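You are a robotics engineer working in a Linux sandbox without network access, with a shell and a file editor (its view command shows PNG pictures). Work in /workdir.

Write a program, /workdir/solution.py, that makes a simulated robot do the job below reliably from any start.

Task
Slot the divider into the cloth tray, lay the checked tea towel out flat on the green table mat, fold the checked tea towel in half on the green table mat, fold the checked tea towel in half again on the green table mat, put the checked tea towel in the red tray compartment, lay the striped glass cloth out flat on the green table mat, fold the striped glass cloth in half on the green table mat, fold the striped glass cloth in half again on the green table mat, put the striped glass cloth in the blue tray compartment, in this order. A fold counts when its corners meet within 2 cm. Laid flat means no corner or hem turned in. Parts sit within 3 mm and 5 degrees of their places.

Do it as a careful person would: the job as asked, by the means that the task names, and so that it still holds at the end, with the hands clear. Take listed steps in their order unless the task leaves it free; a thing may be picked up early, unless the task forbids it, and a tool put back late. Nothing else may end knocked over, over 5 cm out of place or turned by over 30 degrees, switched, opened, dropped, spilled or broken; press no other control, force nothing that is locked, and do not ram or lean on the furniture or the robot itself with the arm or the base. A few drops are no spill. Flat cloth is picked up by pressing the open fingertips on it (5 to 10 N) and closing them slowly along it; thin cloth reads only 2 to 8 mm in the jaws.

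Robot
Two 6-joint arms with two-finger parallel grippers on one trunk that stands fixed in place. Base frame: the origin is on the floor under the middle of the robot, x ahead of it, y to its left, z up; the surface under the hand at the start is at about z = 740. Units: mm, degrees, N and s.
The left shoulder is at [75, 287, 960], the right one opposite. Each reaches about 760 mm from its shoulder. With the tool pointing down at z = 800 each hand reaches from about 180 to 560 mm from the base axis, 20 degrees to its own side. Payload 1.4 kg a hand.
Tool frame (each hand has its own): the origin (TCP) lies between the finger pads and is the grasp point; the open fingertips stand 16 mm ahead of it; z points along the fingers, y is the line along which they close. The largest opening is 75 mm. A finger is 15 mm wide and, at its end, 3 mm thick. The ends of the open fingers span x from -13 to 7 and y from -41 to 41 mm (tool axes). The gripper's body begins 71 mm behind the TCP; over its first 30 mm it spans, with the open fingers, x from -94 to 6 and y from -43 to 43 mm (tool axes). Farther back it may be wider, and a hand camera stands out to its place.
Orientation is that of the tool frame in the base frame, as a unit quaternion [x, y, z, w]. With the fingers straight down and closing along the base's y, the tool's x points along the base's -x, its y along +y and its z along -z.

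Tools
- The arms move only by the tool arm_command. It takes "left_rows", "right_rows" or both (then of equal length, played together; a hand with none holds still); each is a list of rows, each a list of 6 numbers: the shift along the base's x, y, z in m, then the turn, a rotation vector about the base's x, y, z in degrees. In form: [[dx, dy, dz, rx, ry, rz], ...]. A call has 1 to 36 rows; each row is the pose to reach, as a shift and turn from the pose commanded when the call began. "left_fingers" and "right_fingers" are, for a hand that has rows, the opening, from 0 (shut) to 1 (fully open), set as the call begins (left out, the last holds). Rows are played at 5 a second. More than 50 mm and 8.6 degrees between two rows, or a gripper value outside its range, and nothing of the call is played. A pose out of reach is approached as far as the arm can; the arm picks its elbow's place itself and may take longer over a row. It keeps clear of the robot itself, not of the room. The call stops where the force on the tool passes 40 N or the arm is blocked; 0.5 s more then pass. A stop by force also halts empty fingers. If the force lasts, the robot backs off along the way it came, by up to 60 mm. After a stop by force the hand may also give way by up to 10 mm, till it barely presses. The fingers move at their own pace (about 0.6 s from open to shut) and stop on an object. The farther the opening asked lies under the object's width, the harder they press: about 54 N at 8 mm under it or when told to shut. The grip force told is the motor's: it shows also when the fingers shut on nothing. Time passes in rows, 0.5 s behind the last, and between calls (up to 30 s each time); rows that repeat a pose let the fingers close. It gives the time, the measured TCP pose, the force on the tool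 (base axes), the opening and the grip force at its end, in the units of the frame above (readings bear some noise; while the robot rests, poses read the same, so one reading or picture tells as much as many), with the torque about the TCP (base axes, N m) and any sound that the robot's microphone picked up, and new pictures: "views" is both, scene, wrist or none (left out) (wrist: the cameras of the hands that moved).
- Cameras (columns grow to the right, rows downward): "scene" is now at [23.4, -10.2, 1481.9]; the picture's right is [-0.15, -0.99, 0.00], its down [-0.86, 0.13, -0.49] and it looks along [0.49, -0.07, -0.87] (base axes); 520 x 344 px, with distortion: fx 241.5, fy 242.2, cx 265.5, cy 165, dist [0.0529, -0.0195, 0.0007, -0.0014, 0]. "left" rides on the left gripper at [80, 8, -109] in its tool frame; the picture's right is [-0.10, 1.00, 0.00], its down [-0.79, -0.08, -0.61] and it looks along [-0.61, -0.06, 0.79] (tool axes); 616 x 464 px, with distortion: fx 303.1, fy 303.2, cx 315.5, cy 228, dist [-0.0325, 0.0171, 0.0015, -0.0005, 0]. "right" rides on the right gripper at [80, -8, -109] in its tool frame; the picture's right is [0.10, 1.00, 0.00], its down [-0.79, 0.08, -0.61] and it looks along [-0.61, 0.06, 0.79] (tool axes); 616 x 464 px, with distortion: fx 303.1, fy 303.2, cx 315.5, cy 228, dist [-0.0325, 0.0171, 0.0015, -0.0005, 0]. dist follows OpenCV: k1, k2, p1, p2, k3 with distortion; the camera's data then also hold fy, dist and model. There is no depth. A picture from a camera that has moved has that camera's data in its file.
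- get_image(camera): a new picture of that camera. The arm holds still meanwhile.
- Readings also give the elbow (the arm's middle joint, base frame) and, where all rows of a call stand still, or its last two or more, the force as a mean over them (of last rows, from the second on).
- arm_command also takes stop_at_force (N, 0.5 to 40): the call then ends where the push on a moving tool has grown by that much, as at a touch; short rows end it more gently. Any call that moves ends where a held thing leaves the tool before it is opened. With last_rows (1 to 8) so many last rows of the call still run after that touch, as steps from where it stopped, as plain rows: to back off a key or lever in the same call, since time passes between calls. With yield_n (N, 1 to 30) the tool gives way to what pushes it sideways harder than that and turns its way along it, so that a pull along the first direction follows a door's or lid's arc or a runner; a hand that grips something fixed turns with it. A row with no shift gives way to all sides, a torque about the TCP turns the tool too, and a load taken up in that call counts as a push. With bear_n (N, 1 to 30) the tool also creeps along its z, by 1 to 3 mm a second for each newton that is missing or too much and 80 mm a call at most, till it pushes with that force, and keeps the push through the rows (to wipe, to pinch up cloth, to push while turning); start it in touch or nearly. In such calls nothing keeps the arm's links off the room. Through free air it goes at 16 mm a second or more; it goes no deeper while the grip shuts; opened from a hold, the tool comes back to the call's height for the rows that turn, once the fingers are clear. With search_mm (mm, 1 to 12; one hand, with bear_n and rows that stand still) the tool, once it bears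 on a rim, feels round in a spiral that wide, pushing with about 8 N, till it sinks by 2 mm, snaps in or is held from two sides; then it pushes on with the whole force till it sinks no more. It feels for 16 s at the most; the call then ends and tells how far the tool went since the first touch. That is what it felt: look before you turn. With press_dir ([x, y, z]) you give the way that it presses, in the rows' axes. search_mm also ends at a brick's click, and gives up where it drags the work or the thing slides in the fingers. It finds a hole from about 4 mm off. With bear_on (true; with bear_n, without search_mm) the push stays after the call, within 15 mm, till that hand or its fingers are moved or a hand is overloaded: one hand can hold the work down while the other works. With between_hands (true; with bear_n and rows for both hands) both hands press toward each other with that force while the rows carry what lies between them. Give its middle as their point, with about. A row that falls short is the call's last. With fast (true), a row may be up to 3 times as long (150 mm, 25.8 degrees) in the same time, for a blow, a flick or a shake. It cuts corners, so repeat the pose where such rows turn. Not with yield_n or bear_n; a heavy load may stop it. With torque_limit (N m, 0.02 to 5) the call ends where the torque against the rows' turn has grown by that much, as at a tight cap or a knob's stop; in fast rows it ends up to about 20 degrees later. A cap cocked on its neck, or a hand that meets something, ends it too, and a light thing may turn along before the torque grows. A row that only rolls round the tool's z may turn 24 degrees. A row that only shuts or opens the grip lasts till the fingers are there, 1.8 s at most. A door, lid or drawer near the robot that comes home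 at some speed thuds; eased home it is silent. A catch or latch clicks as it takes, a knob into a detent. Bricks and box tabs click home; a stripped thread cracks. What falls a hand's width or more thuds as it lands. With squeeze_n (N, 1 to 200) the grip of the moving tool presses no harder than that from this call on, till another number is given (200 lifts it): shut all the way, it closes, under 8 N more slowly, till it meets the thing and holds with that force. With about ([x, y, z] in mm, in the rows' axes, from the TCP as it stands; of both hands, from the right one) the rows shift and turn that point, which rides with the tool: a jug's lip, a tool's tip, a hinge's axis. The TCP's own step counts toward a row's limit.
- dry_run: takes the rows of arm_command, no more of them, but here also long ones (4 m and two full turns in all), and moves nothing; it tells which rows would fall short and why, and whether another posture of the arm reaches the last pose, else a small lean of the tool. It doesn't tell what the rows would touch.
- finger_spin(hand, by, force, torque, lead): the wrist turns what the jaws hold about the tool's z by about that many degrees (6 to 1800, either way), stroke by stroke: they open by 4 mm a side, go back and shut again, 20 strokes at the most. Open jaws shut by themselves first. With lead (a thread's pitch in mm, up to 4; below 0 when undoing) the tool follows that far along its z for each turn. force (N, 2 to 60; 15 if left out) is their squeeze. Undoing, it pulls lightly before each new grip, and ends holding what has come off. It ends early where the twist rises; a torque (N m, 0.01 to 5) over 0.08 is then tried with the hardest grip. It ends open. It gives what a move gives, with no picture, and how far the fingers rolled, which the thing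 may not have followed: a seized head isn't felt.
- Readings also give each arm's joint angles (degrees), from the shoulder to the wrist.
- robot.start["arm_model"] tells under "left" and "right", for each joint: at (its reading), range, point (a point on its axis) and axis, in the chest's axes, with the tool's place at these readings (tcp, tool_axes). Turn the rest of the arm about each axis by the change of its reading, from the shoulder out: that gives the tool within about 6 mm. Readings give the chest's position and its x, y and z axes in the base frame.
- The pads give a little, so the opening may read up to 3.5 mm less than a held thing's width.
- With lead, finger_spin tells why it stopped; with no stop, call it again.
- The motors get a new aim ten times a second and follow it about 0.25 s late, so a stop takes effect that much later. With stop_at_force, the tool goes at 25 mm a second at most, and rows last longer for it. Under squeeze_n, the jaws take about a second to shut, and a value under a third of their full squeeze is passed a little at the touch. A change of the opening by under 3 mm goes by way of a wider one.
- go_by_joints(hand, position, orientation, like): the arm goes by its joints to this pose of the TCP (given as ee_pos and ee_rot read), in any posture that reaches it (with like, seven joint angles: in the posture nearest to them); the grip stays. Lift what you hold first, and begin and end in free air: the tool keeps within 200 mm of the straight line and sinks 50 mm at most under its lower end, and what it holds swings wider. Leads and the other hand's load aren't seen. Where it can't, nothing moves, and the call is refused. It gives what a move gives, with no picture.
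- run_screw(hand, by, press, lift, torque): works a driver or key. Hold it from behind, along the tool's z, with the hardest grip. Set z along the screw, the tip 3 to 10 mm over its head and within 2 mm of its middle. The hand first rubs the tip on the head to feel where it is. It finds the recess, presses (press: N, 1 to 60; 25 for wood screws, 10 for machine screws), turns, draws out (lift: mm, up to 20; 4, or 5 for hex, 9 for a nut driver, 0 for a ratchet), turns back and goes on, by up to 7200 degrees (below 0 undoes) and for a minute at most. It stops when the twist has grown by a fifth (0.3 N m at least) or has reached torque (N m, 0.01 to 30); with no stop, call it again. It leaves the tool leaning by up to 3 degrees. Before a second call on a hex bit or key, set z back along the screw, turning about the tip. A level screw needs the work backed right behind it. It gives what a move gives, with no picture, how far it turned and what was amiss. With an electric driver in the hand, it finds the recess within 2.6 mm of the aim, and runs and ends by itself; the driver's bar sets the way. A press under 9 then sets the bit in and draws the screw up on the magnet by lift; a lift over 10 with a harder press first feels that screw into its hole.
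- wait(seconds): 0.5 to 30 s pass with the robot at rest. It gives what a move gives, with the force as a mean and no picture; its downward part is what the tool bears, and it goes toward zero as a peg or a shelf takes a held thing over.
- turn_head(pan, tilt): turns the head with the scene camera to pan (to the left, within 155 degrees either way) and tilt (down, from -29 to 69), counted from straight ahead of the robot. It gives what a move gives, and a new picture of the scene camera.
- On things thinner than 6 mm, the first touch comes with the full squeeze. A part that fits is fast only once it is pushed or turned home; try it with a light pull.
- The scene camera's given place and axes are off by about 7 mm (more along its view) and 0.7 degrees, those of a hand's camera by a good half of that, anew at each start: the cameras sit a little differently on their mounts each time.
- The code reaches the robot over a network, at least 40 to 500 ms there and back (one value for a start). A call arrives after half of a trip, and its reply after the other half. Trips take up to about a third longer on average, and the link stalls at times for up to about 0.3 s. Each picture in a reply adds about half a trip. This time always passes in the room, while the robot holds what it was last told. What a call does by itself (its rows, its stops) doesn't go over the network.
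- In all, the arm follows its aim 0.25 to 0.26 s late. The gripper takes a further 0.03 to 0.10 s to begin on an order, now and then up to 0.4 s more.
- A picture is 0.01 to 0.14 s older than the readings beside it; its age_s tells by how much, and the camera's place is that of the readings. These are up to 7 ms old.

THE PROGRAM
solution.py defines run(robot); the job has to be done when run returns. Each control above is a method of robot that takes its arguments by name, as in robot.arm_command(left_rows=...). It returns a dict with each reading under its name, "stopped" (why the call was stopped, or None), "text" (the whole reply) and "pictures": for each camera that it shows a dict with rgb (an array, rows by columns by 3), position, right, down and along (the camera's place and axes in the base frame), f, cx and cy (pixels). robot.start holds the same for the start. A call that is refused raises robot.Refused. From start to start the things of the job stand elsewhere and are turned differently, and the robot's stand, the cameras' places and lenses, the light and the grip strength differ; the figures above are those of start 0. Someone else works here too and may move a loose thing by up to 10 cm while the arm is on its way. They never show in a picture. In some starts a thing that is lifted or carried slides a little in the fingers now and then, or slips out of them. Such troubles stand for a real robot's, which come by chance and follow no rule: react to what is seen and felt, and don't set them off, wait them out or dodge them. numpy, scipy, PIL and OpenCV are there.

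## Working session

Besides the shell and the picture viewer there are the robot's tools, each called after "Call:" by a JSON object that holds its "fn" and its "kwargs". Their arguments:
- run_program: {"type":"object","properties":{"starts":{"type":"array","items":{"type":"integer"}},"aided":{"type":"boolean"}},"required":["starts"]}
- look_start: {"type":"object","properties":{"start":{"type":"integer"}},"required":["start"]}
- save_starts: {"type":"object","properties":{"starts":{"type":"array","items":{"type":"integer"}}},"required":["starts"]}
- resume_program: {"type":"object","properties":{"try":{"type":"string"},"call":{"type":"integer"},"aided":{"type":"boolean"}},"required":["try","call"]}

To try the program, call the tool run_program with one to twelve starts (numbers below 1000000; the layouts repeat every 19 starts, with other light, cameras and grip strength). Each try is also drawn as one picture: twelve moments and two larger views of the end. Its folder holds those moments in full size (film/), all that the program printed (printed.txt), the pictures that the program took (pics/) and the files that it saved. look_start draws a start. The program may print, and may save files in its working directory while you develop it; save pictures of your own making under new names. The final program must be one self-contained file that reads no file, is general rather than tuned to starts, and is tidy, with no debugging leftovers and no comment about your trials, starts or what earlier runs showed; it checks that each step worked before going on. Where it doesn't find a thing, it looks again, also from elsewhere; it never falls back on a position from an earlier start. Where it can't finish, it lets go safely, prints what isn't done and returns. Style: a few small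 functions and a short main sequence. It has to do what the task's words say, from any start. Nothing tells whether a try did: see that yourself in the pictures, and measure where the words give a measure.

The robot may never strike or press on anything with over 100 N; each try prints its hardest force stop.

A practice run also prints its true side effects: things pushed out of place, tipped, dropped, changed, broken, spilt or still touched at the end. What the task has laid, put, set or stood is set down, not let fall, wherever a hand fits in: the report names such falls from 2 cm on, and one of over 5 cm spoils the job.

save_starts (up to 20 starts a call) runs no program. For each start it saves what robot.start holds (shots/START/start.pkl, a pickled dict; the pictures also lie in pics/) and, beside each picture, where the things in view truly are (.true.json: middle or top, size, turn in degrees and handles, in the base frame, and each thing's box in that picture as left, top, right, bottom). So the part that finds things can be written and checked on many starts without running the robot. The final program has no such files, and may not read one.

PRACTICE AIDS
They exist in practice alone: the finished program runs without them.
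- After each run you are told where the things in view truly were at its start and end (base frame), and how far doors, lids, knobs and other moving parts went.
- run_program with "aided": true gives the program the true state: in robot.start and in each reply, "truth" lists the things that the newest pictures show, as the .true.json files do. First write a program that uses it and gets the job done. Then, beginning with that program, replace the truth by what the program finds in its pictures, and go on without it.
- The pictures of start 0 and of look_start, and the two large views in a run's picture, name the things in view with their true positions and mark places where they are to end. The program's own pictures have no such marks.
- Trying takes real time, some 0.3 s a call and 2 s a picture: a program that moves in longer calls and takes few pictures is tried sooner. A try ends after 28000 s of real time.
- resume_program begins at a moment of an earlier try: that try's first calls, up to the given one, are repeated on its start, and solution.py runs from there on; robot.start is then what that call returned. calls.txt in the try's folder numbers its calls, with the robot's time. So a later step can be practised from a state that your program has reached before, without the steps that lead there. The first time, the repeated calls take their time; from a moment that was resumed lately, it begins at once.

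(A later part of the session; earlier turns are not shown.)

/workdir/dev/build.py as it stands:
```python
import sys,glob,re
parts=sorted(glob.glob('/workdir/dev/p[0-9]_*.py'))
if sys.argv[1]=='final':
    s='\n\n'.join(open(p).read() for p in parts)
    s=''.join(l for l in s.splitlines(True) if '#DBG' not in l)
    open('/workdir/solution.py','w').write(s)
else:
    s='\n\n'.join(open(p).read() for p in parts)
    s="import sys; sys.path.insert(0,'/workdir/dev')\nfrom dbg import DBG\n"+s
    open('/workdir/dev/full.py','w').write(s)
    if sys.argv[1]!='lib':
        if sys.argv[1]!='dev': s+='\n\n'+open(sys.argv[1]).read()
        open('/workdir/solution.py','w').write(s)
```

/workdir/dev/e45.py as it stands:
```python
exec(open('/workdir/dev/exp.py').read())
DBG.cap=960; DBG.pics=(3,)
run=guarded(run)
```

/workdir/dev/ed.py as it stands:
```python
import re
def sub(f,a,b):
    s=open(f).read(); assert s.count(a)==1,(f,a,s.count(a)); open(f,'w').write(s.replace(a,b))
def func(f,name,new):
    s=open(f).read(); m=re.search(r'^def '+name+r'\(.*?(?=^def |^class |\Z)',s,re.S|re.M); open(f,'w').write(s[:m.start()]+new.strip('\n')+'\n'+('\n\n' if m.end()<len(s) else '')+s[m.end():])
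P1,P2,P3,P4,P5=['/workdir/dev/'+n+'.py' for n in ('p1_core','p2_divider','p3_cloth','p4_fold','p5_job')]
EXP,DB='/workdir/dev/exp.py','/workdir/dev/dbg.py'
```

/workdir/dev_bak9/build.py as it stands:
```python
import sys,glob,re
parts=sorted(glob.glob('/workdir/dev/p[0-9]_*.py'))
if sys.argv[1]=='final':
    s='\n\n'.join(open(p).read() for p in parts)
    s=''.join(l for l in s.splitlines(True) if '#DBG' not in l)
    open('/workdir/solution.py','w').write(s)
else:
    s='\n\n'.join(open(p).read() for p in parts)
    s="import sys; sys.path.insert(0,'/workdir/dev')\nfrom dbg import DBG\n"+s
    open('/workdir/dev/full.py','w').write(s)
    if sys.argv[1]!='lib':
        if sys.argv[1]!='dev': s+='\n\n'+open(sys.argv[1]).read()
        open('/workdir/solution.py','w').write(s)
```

View /workdir/v.png

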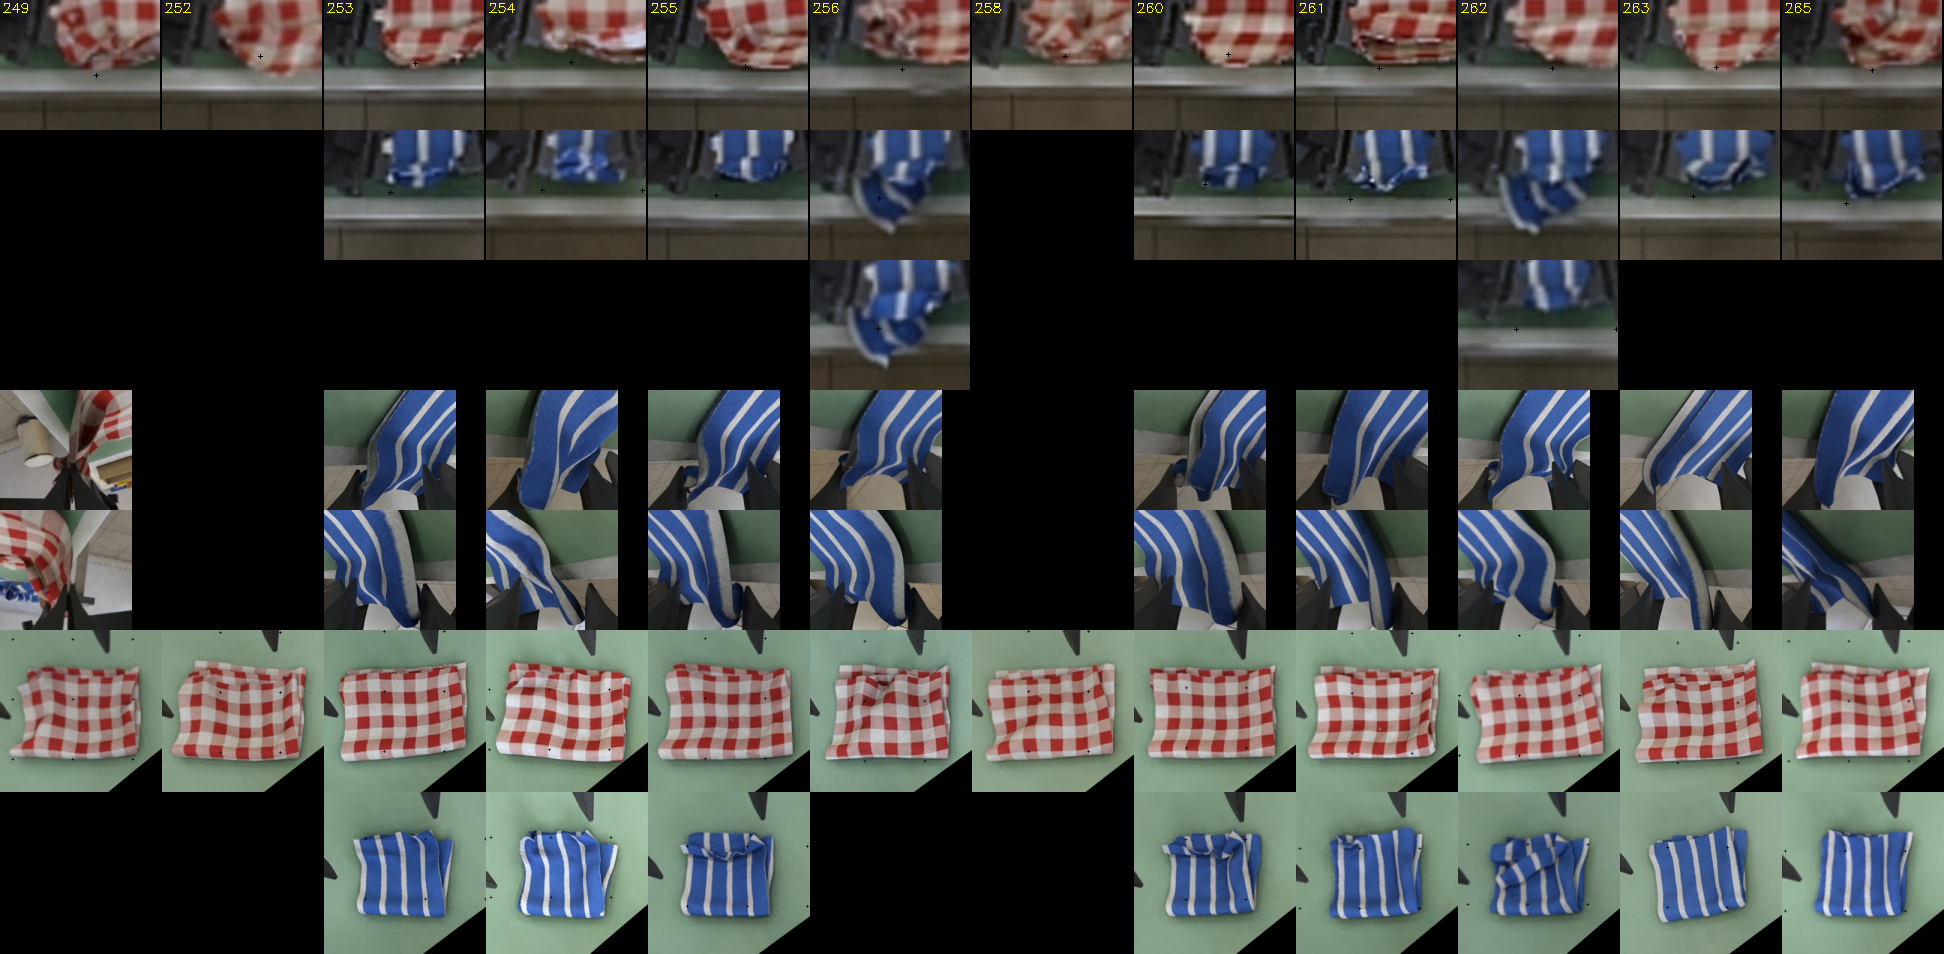

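```bash
cd /workdir; wc -l dev/p*.py dev/dbg.py dev/e45.py dev/build.py dev/ed.py; cat dev/p1_core.py
```

```text
  568 dev/p1_core.py
  234 dev/p2_divider.py
  118 dev/p3_cloth.py
  306 dev/p4_fold.py
  186 dev/p5_job.py
   11 dev/pick.py
   91 dev/dbg.py
    3 dev/e45.py
   13 dev/build.py
    7 dev/ed.py
 1537 total
import itertools
import re

import cv2
import numpy as np
from scipy import ndimage as ndi
from scipy.optimize import least_squares
from scipy.spatial.transform import Rotation

# Lengths are mm and angles degrees. The frame is the base frame as the head camera sees the mat in it.
TABLE_Z, MAT_Z = 740.0, 741.0
MAT_SIZE = (560.0, 440.0)
TIP = np.array([7.0, 0.0, 16.0])                    # between the fingertips' points, in tool axes
TIP_EDGES = np.array([[7.2, -39, 16], [7.2, 39, 16]])  # what a hand camera sees as the open fingers' points
JOINT_STIFFNESS = np.array([80.0, 80, 80, 10, 10, 10])  # N m per radian
WHITE = 190.0                                       # the table's grey level in a balanced picture
UP = np.array([0.0, 0.0, 1.0])


class Trouble(Exception):
    """A step that could not be done."""


class Mishap(Exception):
    """A move or grasp that went wrong, after which the step may be tried again."""


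# ---------------------------------------------------------------- geometry

def turn(vector):
    """Rotation matrix of a rotation vector in degrees."""
    return cv2.Rodrigues(np.radians(np.asarray(vector, float)))[0]


def turn_vector(matrix):
    return Rotation.from_matrix(matrix).as_rotvec(degrees=True)


def unit(vector):
    return np.asarray(vector, float) / (np.linalg.norm(vector) + 1e-9)


def heading(vector):
    return float(np.degrees(np.arctan2(vector[1], vector[0])))


def towards(angle):
    return np.array([np.cos(np.radians(angle)), np.sin(np.radians(angle))])


def left_of(vector):
    return np.array([-vector[1], vector[0]])


def wrap(angle, period=360.0):
    return (angle + period / 2) % period - period / 2


def at(xy, z):
    return np.array([xy[0], xy[1], z], float)


def facing(yaw, lean=0.0):
    """Fingers down and closing across `yaw`, their tips swung towards `yaw` by `lean`."""
    return turn([0, 0, yaw]) @ turn([0, -lean, 0]) @ np.diag([-1.0, 1.0, -1.0])


def between(a, b, share):
    return a[0] + (b[0] - a[0]) * share, turn(turn_vector(b[1] @ a[1].T) * share) @ a[1]


def steps_between(a, b, shift, angle):
    return 1 + int(max(np.linalg.norm(b[0] - a[0]) / shift, np.linalg.norm(turn_vector(b[1] @ a[1].T)) / angle))


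def row_between(a, b):
    return np.r_[(b[0] - a[0]) / 1000, turn_vector(b[1] @ a[1].T)].tolist()


def rectangle(centre, yaw, size):
    """Corners, anticlockwise from the far right one."""
    along, across = towards(yaw) * size[0] / 2, towards(yaw + 90) * size[1] / 2
    return np.array([centre[:2] + a * along + b * across for a, b in ((1, -1), (1, 1), (-1, 1), (-1, -1))])


def within(corners, places, margin=0.0):
    """Which places lie within an anticlockwise polygon."""
    return np.all([(places - a) @ left_of(unit(b - a)) > margin for a, b in zip(corners, np.roll(corners, -1, 0))], 0)


# ---------------------------------------------------------------- pictures

class View:
    """A picture with its camera; `white` is the colour that this camera gives the table."""

    def __init__(self, picture, white=WHITE):
        self.rgb = np.clip(np.asarray(picture["rgb"]) * (WHITE / white), 0, 255).astype(np.uint8)
        self.place = np.array(picture["position"], float)
        self.axes = Rotation.from_matrix(np.array([picture[k] for k in ("right", "down", "along")]).T).as_matrix()
        self.lens = np.array([[picture["f"], 0, picture["cx"]],
                              [0, picture.get("fy", picture["f"]), picture["cy"]], [0, 0, 1.0]])
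        self.dist = np.array(picture.get("dist", np.zeros(5)), float)

    def rays(self, pixels):
        pixels = np.asarray(pixels, float).reshape(-1, 1, 2)
        flat = (cv2.undistortPoints(pixels, self.lens, self.dist) if len(pixels) else pixels).reshape(-1, 2)
        return np.c_[flat, np.ones(len(flat))]

    def ground(self, pixels, z):
        """Where the pixels' rays meet the level z."""
        rays = self.rays(pixels) @ self.axes.T
        return (self.place + rays * ((z - self.place[2]) / np.minimum(rays[:, 2:], -1e-3)))[:, :2]

    def pixels(self, points):
        local = (np.asarray(points, float).reshape(-1, 3) - self.place) @ self.axes
        x, y = np.clip(local[:, :2] / np.maximum(local[:, 2:], 1.0), -1.6, 1.6).T
        k1, k2, p1, p2, k3 = self.dist
        r2 = x * x + y * y
        radial = 1 + r2 * (k1 + r2 * (k2 + r2 * k3))
        bent = np.c_[x * radial + 2 * p1 * x * y + p2 * (r2 + 2 * x * x), y * radial + p1 * (r2 + 2 * y * y) + 2 * p2 * x * y]
        return bent * np.diag(self.lens)[:2] + self.lens[:2, 2]

    def colours(self, places, z):
        """The colours seen at these places of the level z."""
        pixels = self.pixels(np.c_[places, np.full(len(places), z)]).T[::-1]
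        return np.stack([ndi.map_coordinates(self.rgb[..., c].astype(float), pixels, order=1) for c in range(3)], -1)


class Plan:
    """A picture redrawn as a map of the table."""

    def __init__(self, view, z=MAT_Z + 2, step=2.0, box=(230, 890, -300, 520)):
        self.origin, self.step = np.array([box[0], box[2]], float), step
        self.places = np.stack(np.meshgrid(np.arange(*box[:2], step), np.arange(*box[2:], step), indexing="ij"), -1)
        pixels = view.pixels(np.c_[self.places.reshape(-1, 2), np.full(self.places[..., 0].size, z)])
        self.pixels = pixels.reshape(self.places.shape).astype(np.float32)
        self.seen = ((self.pixels > 1) & (self.pixels < np.array(view.rgb.shape[1::-1]) - 2)).all(2)
        self.rgb = self.redraw(view.rgb)

    def redraw(self, image):
        return cv2.remap(image, self.pixels, None, cv2.INTER_CUBIC)

    def border(self, mask):
        contours, _ = cv2.findContours(mask.astype(np.uint8), cv2.RETR_EXTERNAL, cv2.CHAIN_APPROX_NONE)
        return self.origin + self.step * max(contours, key=cv2.contourArea)[:, 0, ::-1]


def remounted(place, axes, shift):
    """A camera pose moved by six numbers in its own axes."""
    return place + axes @ shift[:3], axes @ turn(shift[3:6])


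def blobs(mask, least):
    labels, count = ndi.label(mask)
    return np.isin(labels, 1 + np.flatnonzero(np.bincount(labels.ravel(), minlength=count + 1)[1:] >= least))


def is_green(rgb):
    r, g, b = cv2.GaussianBlur(rgb.astype(np.float32), (0, 0), 0.7).transpose(2, 0, 1)
    return (g - (r + b) / 2 > 0.11 * ((r + g + b) / 3 + 15)) & (g > 1.04 * r) & (g > 1.04 * b)


def dyed(rgb, colour, depth=1.35):
    r, g, b = cv2.GaussianBlur(rgb.astype(np.float32), (0, 0), 0.7).transpose(2, 0, 1) + 8
    return (r > depth * g) & (g < 1.35 * b) if colour == "red" else (b > 1.25 * r) & (b > 1.1 * g)


def outline(rgb, mask, reach=4.0):
    """The mask's border to a fraction of a pixel, its outward normals, and the colours inside and outside."""
    gy, gx = np.gradient(cv2.GaussianBlur(mask.astype(np.float32), (0, 0), 2.0))
    v, u = np.nonzero(mask & ~ndi.binary_erosion(mask, border_value=1))
    normals = -np.c_[gx[v, u], gy[v, u]]
    normals /= np.linalg.norm(normals, axis=1, keepdims=True) + 1e-9
    steps = np.arange(-reach + 0.5, reach + 0.6, 0.5)
    line = np.c_[u, v][:, None] + normals[:, None] * steps[:, None]
    colours = np.stack([ndi.map_coordinates(rgb[..., c].astype(np.float32), [line[..., 1], line[..., 0]], order=1)
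                        for c in range(3)], -1)
    inner, outer = colours[:, :3].mean(1), colours[:, -3:].mean(1)
    change = inner - outer
    share = ((colours - outer[:, None]) * change[:, None]).sum(2) / ((change ** 2).sum(1, keepdims=True) + 1e-6)
    points = np.c_[u, v] + normals * (steps[0] - 0.25 + 0.5 * np.clip(share, 0, 1).sum(1))[:, None]
    keep = (line.min((1, 2)) > 1) & (line.max(1) < np.array(mask.shape[::-1]) - 2).all(1)
    return points[keep], normals[keep], inner[keep], outer[keep]


def straight_run(points, tolerance):
    """Which of the points lie on their best line."""
    pairs = np.random.default_rng(0).integers(len(points), size=(120, 2))
    steps = points[pairs[:, 1]] - points[pairs[:, 0]]
    lengths = np.linalg.norm(steps, axis=1, keepdims=True)
    normals = steps[:, ::-1] * [-1, 1] / (lengths + 1e-12)
    near = (np.abs(((points - points[pairs[:, :1]]) * normals[:, None]).sum(2)) < tolerance) & (lengths > 0)
    return near[near.sum(1).argmax()]


def side_lines(view, points, normals, z, yaw, least=40):
    """Sorts border pixels to the sides of a level rectangle; gives (side, ray) for two points of each side."""
    if len(points) < least:
        return []
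    ground = view.ground(points, z)
    outward = (view.ground(points + normals[:, ::-1] * [1, -1], z) - ground)[:, ::-1] * [1, -1]
    outward *= np.sign((outward * (view.ground(points + normals, z) - ground)).sum(1, keepdims=True))
    sides = np.round((np.degrees(np.arctan2(outward[:, 1], outward[:, 0])) - yaw) / 90).astype(int) % 4
    found = []
    for side in range(4):
        flat = view.rays(points)[sides == side, :2]
        if len(flat) >= least and len(flat := flat[straight_run(flat, 0.8 / view.lens[0, 0])]) >= least:
            _, spread, axes = np.linalg.svd(flat - flat.mean(0), full_matrices=False)
            found += [(side, np.r_[flat.mean(0) + end * axes[0] * spread[0] / len(flat) ** 0.5, 1]) for end in (-1, 1)]
    return found


def line_errors(place, axes, lines, corners, z):
    """How far, in about pixels, the sighted sides lie from those of a level rectangle."""
    if not lines:
        return np.zeros(0)
    sides, rays = np.array([side for side, _ in lines]), np.array([ray for _, ray in lines])
    corners = np.c_[corners, np.full(4, z)] - place
    planes = np.cross(corners[sides], corners[(sides + 1) % 4]) @ axes
    return 300 * (planes * rays).sum(1) / np.hypot(planes[:, 0], planes[:, 1])


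def mat_border(view):
    """Where the mat meets the bare table: pixels, outward normals and the table's colours."""
    points, normals, inner, outer = outline(view.rgb, blobs(ndi.binary_opening(is_green(view.rgb), iterations=2), 600))
    table = (outer.min(1) > 0.9 * inner[:, 1]) & (np.ptp(outer, axis=1) < 0.33 * outer.max(1))
    return points[table], normals[table], outer[table]


def mat_lines(view, yaw):
    return side_lines(view, *mat_border(view)[:2], MAT_Z, yaw)


def table_colour(pictures):
    """The colour that a camera gives the table: roughly that of its bright pixels, then that beside the mat."""
    colours = np.vstack([np.asarray(picture["rgb"], float)[::4, ::4].reshape(-1, 3) for picture in pictures])
    low, high = np.percentile(colours.min(1), [85, 97])
    rough = np.median(colours[(colours.min(1) >= low) & (colours.min(1) <= high)], axis=0)
    beside = np.vstack([mat_border(View(picture, rough))[2] for picture in pictures])
    return rough / WHITE * np.percentile(beside, 60, axis=0) if len(beside) > 50 else rough


def finger_points(rgb, guesses):
    """The points of the two dark fingers near the guessed pixels."""
    found = []
    for u, v in guesses.astype(int):
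        patch = cv2.resize(rgb[v - 35:v + 35, u - 35:u + 35, 1].astype(np.float32), None, fx=4, fy=4,
                           interpolation=cv2.INTER_CUBIC)
        labels, _ = ndi.label(patch < (np.percentile(patch, 4) + np.median(patch)) / 2)
        if not labels[-1].any():
            return None
        rows, columns = np.nonzero(labels == np.bincount(labels[-1][labels[-1] > 0]).argmax())
        point = rows < rows.min() + 12
        found.append([u - 35.4 + columns[point].mean() / 4, v - 37.4 + rows[point].mean() / 4])
    return np.array(found)


# ---------------------------------------------------------------- arms

class Arm:
    """Kinematics of one arm, and the gap between its readings and where it truly is."""

    JOINTS = [0, 1, 3, 4, 5, 6]
    # Joint offsets, sag of joints 2 to 4, shift of the foot, shift and turn of the camera: expected value and spread.
    USUAL = np.array([0, 0, 0, 0, 0, 0, 0.04, 0.08, 0.25, 0, 0, 0, 0, 0, 0, 0, 0, 0])
    SPREAD = np.array([1, 1, 1, 3, 2.5, 3.5, 0.02, 0.04, 0.15, 14, 12, 4, 4, 4, 8, 0.4, 0.4, 0.4])

    def __init__(self, side, start):
        model, chest = start["arm_model"][side], np.array(start["chest position"])
        self.side, self.sign = side, 1 if side == "left" else -1
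        self.zero, self.limits = np.array(model["at"])[self.JOINTS], np.array(model["range"])[self.JOINTS]
        self.axes = np.array([unit(model["axis"][j]) for j in self.JOINTS])
        self.points, self.tcp = np.array(model["point"])[self.JOINTS] + chest, model["tcp"] + chest
        self.tool = Rotation.from_matrix(np.array(model["tool_axes"]).T).as_matrix()
        self.errors = self.USUAL.copy()
        self.read(start)
        self.told = self.reading       # the commanded pose, in the readings' terms
        self.aim = self.pose           # the true pose that it stands for
        self.push, self.adrift = 0.0, False
        camera = View(start["pictures"][side])
        self.mount = self.reading[1].T @ (camera.place - self.reading[0]), self.reading[1].T @ camera.axes

    def read(self, reply):
        self.reading = (np.array(reply[self.side + "_ee_pos"], float),
                        Rotation.from_quat(reply[self.side + "_ee_rot"]).as_matrix())
        self.joints = np.array(reply[self.side + "_joint angles"], float)[self.JOINTS]
        self.force, self.width = np.array(reply[self.side + "_contact_force"]), reply[self.side + "_width"]

    def chain(self, joints):
        """Tool place and axes, and each joint's point and axis."""
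        axes, shift, points, pins = np.eye(3), np.zeros(3), [], []
        for point, axis, angle in zip(self.points, self.axes, joints - self.zero):
            points.append(axes @ point + shift)
            pins.append(axes @ axis)
            step = turn(axis * angle)
            shift, axes = shift + axes @ (point - step @ point), axes @ step
        return axes @ self.tcp + shift, axes @ self.tool, np.array(points), np.array(pins)

    def bearing(self, place):
        return heading(place[:2] - self.points[0, :2])

    def solve(self, place, axes):
        """Joint angles for a pose, and whether they reach it with room to spare."""
        joints = np.array([self.bearing(place) * self.axes[0, 2], 30, 80, 50, 90, 0])
        joints[5] = wrap(heading(axes[:, 1]) - 90 - self.bearing(place)) * np.sign(self.chain(joints)[3][5, 2])
        for _ in range(25):
            here, tool, points, pins = self.chain(joints)
            miss = np.r_[place - here, 200 * cv2.Rodrigues(axes @ tool.T)[0].ravel()]
            if np.linalg.norm(miss) < 0.2:
                return joints, joints[2] > 32
            slopes = np.vstack([np.cross(pins, here - points).T, 200 * pins.T])
            step = np.degrees(np.linalg.solve(slopes.T @ slopes + 25 * np.eye(6), slopes.T @ miss))
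            joints = np.clip(joints + step * min(1, 25 / np.abs(step).max()), self.limits[:, 0] + 3, self.limits[:, 1] - 3)
        return joints, False

    def gap(self, joints, errors=None):
        """The turn and shift that take read places to true ones in this posture."""
        errors = self.errors if errors is None else errors
        place, axes, points, pins = self.chain(joints)
        weights = [(1.5, (points[1] + points[2]) / 2), (1.0, (points[2] + points[3]) / 2),
                   (0.5, points[4]), (0.4, points[5]), (0.6, points[5] + 40 * axes[:, 2])]
        bent = joints + errors[:6]
        for j in (1, 2, 3):
            moment = sum(mass * (centre - points[j]) for mass, centre in weights[j - 1:])
            bent[j] += errors[5 + j] * 0.00981 * (pins[j, 1] * moment[0] - pins[j, 0] * moment[1])
        true_place, true_axes, _, _ = self.chain(bent)
        rotation = true_axes @ axes.T
        return rotation, true_place + errors[9:12] - rotation @ place

    @property
    def pose(self):
        """Where the tool truly is."""
        rotation, shift = self.gap(self.joints)
        return rotation @ self.reading[0] + shift, rotation @ self.reading[1]

    def command(self, place, axes, push=0.0):
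        """The pose to tell for a true pose; `push` (N) preloads the soft joints straight down."""
        told = place, axes
        for _ in range(2):
            joints, reached = self.solve(*told)
            rotation, shift = self.gap(joints)
            told = rotation.T @ (place - shift), rotation.T @ axes
        if push:
            here, tool, points, pins = self.chain(joints)
            torques = np.cross(pins, here - points) @ (-push * UP) / 1000
            there, sprung, _, _ = self.chain(joints + np.degrees(torques / JOINT_STIFFNESS))
            told = told[0] + there - here, sprung @ tool.T @ told[1]
        return told

    def reaches(self, place, axes):
        return self.solve(*self.command(place, axes))[1]

    def leaned(self, place, axes):
        """The axes, with the fingers swung away from the shoulder as far as the place needs."""
        pivot = np.r_[towards(self.bearing(place) - 90), 0]
        return next((tried for lean in range(0, 72, 4) if self.reaches(place, tried := turn(lean * pivot) @ axes)), axes)

    def camera(self, view, joints, errors=None):
        rotation, shift = self.gap(joints, errors)
        errors = self.errors if errors is None else errors
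        return remounted(rotation @ view.place + shift, rotation @ view.axes, errors[12:])

    def calibrate(self, sightings, mat):
        """Fits the errors to (view, joints, mat lines) sightings and to the fingers in them; gives the misfit."""
        view = sightings[0][0]
        local = (TIP_EDGES - self.mount[0]) @ self.mount[1]
        steady = np.percentile([s[0].rgb for s in sightings], 75, axis=0)
        seen = finger_points(steady, view.pixels(view.place + local @ view.axes.T))
        if seen is None:
            return np.inf

        def misfit(scaled):
            errors = self.USUAL + scaled * self.SPREAD
            tips = (local - errors[12:15]) @ turn(errors[15:])
            return np.concatenate([line_errors(*self.camera(v, q, errors), lines, mat, MAT_Z) for v, q, lines in sightings]
                                  + [600 * (tips / tips[:, 2:] - view.rays(seen))[:, :2].ravel(), scaled])

        fit = least_squares(misfit, least_squares(misfit, np.zeros(18), max_nfev=8).x, loss="soft_l1", f_scale=2, max_nfev=12)
        self.errors = self.USUAL + fit.x * self.SPREAD
        return np.median(np.abs(fit.fun[:-22]))


class Rig:
    """The robot with its calibration: takes and gives true poses."""

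    def __init__(self, robot):
        self.robot = robot
        self.left, self.right = self.arms = Arm("left", robot.start), Arm("right", robot.start)
        self.head_shift, self.whites = np.zeros(6), {}
        self.mat = self.mat_centre = self.mat_yaw = self.edge = None

    def take(self, reply):
        for arm in self.arms:
            arm.read(reply)
        return reply

    def look(self, arm=None):
        """A new picture from a hand, or from the head."""
        name = arm.side if arm else "scene"
        view = View(self.robot.get_image(camera=name)["pictures"][name], self.whites[name])
        view.place, view.axes = arm.camera(view, arm.joints) if arm else remounted(view.place, view.axes, self.head_shift)
        DBG.view(self, name, view)  #DBG
        return view

    def rows(self, paths, speed):
        """Commanded poses, five a second, along straight legs that all the given hands finish together."""
        rows, ends = {arm: [arm.told] for arm in paths}, {}
        legs = {arm: [(*arm.aim, arm.push)] + [(*pose, 0.0)[:3] for pose in path] for arm, path in paths.items()}
        for k in range(1, max(map(len, legs.values()))):
            spans = {arm: (leg[k - 1], leg[k]) for arm, leg in legs.items() if k < len(leg)}
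            pieces = max(steps_between(a, b, 90, 32) for a, b in spans.values())
            for share in np.arange(1, pieces + 1) / pieces:
                goals = {arm: rows[arm][-1] for arm in paths}
                for arm, (a, b) in spans.items():
                    place, axes = between(a, b, share)
                    ends[arm] = place, arm.leaned(place, axes), a[2] + (b[2] - a[2]) * share
                    goals[arm] = arm.command(*ends[arm])
                count = max(steps_between(rows[arm][-1], goals[arm], min(speed / 5, 48), 8) for arm in paths)
                for arm in paths:
                    rows[arm] += [between(rows[arm][-1], goals[arm], s / count) for s in range(1, count + 1)]
        return rows, ends

    def play(self, paths, speed=200.0, hold=0, fingers=None, **options):
        """Plays {arm: [(place, axes[, push]), ...]} together. Gives None, or why the robot stopped."""
        rows, ends = self.rows(paths, speed)
        rows = {arm: poses[1:] + poses[-1:] * hold for arm, poses in rows.items()}
        while any(rows.values()):
            call = {arm.side + "_fingers": float(np.clip(mm / 75, 0, 1)) for arm, mm in (fingers or {}).items()}
            for arm, poses in rows.items():
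                call[arm.side + "_rows"] = [row_between(arm.told, pose) for pose in poses[:36]]
            reply = self.take(self.robot.arm_command(**call, **options))
            short = [(int(row), float(mm)) for row, mm in re.findall(r"\(row (\d+):.*?short by ([\d.]+) mm", reply["text"])]
            played = min(short)[0] if short else 36         # a row that falls short ends the call
            stop = reply["stopped"] or ("out of reach" if any(mm > 8 for _, mm in short) else None)
            for arm, poses in rows.items():
                arm.told, rows[arm] = poses[:played][-1], poses[played:]
                if stop:
                    arm.told, arm.aim, arm.push = arm.reading, arm.pose, 0.0
                elif arm in ends:
                    arm.aim, arm.push = ends[arm][:2], ends[arm][2]
                arm.adrift |= bool(stop or short)
            DBG.moved(self, paths, reply)  #DBG
            if stop:
                return stop
        return None

    def move(self, paths, **options):
        if stop := self.play(paths, **options):
            raise Mishap(stop)

    def can_follow(self, arm, poses):
        """Whether the robot lets the hand go through these poses."""
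        rows = [row_between(arm.told, arm.command(*pose)) for pose in poses]
        return "short by" not in self.robot.dry_run(**{arm.side + "_rows": rows})["text"]

    def grip(self, fingers, squeeze=200, rows=1):
        """Sets {arm: opening} with the hands standing still."""
        self.play({arm: [] for arm in fingers}, hold=rows, fingers=fingers, squeeze_n=squeeze)

    def jump(self, arm, place, axes):
        """Goes through free air by the joints, which also renews the commanded pose."""
        axes = arm.leaned(place, axes)
        told = arm.command(place, axes)
        try:
            reply = self.take(self.robot.go_by_joints(hand=arm.side, position=told[0].tolist(),
                                                      orientation=Rotation.from_matrix(told[1]).as_quat().tolist()))
        except self.robot.Refused:
            return self.play({arm: [(place, axes)]})
        arm.told, arm.aim = (arm.reading, arm.pose) if reply["stopped"] else (told, (place, axes))
        arm.push, arm.adrift = 0.0, bool(reply["stopped"])
        DBG.moved(self, [arm], reply)  #DBG
        return reply["stopped"]

    def park(self, arms=None, wide=False):
        """Takes the hands up and aside, out of the head's view of the mat (wide: of the whole table)."""
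        paths = {}
        for arm in arms or self.arms:
            bearing = arm.sign * (55 if wide else 12)
            place = at(arm.points[0, :2] + 270 * towards(bearing), 960)
            rise = arm.aim[0] + UP * max(0.0, 850 - arm.aim[0][2])
            paths[arm] = [(rise, arm.aim[1]), (place, facing(bearing))]
        self.play(paths, speed=240, hold=1)
        for arm in 3 * list(paths):
            if arm.adrift and self.jump(arm, *paths[arm][-1]):
                self.play({arm: [(arm.aim[0] + [0, 40 * arm.sign, 20], arm.aim[1])]})


def find_mat(rig):
    """Finds the mat, and corrects the head camera's pose by it."""
    for pan, tilt in ((0, 58), (-8, 54), (8, 62)):
        picture = rig.take(rig.robot.turn_head(pan=pan, tilt=tilt))["pictures"]["scene"]
        rig.whites["scene"] = table_colour([picture])
        view = View(picture, rig.whites["scene"])
        rows, columns = np.nonzero(blobs(ndi.binary_opening(is_green(view.rgb), iterations=2), 3000))
        if len(rows) == 0:
            continue
        centre, _, angle = cv2.minAreaRect(view.ground(np.c_[columns, rows], MAT_Z).astype(np.float32))
        lines = mat_lines(view, wrap(angle, 90))
        if len(lines) < 8:
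            continue

        def misfit(x):
            seen = line_errors(*remounted(view.place, view.axes, x[3:]), lines, rectangle(x, x[2], MAT_SIZE), MAT_Z)
            return np.r_[seen / 0.3, x[3:] / [7, 7, 14, 0.7, 0.7, 0.7]]

        fit = least_squares(misfit, np.r_[centre, wrap(angle, 90), np.zeros(6)])
        DBG.say("mat", fit.x, fit.fun[:8])  #DBG
        if np.abs(fit.fun).max() < 6:
            rig.mat_centre, rig.mat_yaw, rig.head_shift = fit.x[:2], fit.x[2], fit.x[3:]
            rig.mat = rectangle(rig.mat_centre, rig.mat_yaw, MAT_SIZE)
            return
    raise Trouble("the green mat is not to be seen")


def calibrate(rig, arm):
    """Looks at the mat's edges from several poses to learn where the hand truly is."""
    poses = [(-320, 90, 930, -15, 0), (-290, -10, 900, -60, 0), (-250, 170, 860, -45, 0), (-240, -60, 840, 10, 0),
             (-130, 130, 870, -95, 0), (-40, 160, 850, -20, 22), (-70, 20, 880, -55, 30), (-250, 120, 1040, -30, 20)]
    pictures, postures = [], []
    for attempt in range(2):
        for ahead, aside, z, yaw, lean in poses:
            place = rig.mat_centre + ahead * towards(rig.mat_yaw) + arm.sign * aside * towards(rig.mat_yaw + 90)
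            rig.jump(arm, at(place, z + 25 * attempt), facing(rig.mat_yaw + arm.sign * yaw, lean))
            rig.take(rig.robot.wait(seconds=0.5))
            pictures.append(rig.robot.get_image(camera=arm.side)["pictures"][arm.side])
            postures.append(arm.joints)
        rig.whites[arm.side] = table_colour(pictures)
        views = [View(picture, rig.whites[arm.side]) for picture in pictures]
        sightings = [(view, joints, mat_lines(view, rig.mat_yaw)) for view, joints in zip(views, postures)]
        misfit = arm.calibrate(sightings, rig.mat)
        arm.aim = arm.pose
        DBG.say("cal", arm.side, misfit, arm.errors, [len(s[2]) // 2 for s in sightings])  #DBG
        if misfit < 2.5 and sum(len(s[2]) for s in sightings) >= 24:
            return
    raise Trouble(f"the {arm.side} hand cannot tell its place from the mat")


def find_edge(rig):
    """Finds the table's edge before the mat, where its brightness ends: a point level with the mat's middle, and the way ahead."""
    arm, near, ahead = rig.right, rig.mat[2:].mean(0), towards(rig.mat_yaw)
    backs, asides = np.arange(3, 120, 0.5), np.arange(-190, 0, 10)
    places = near - backs[:, None] * ahead + asides[:, None, None] * left_of(ahead)
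    for height in (860, 900, 940):
        rig.play({arm: [(at(near + 50 * ahead - 130 * left_of(ahead), height), facing(rig.mat_yaw + 90))]}, hold=2, fingers={arm: 75})
        view = rig.look(arm)
        blue = view.colours(places.reshape(-1, 2), TABLE_Z)[:, 2].reshape(places.shape[:2])
        gaps = backs[np.argmax(blue < 0.8 * np.median(blue[:, :12], axis=1, keepdims=True), axis=1)]
        good = straight_run(np.c_[asides, gaps], 1.0)
        DBG.say("TEDGE", gaps)  #DBG
        if good.sum() > 9 and gaps[good].min() > 8:
            slope, gap = np.polyfit(asides[good], gaps[good], 1)
            rig.edge = near - gap * ahead, rig.mat_yaw + np.degrees(slope)
            DBG.say("TEDGE", gap, np.degrees(slope), rig.edge)  #DBG
            return
    raise Trouble("the table's edge is not to be seen")


def search(rig, finder, name, arm):
    """What the finder makes of the head's picture, or else of the hand's from several places."""
    for place in (None, None, (250, 250, 1030), (330, 100, 1030), (250, 400, 1030)):
        if place:
            rig.play({arm: [(np.array(place) * [1.0, arm.sign, 1.0], facing(0, -8))]}, hold=2)
        found = finder(rig.look(arm if place else None))
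        if found is not None:
            return found
        if not place:
            rig.park(wide=True)
    raise Trouble(f"the {name} is not to be seen")
```

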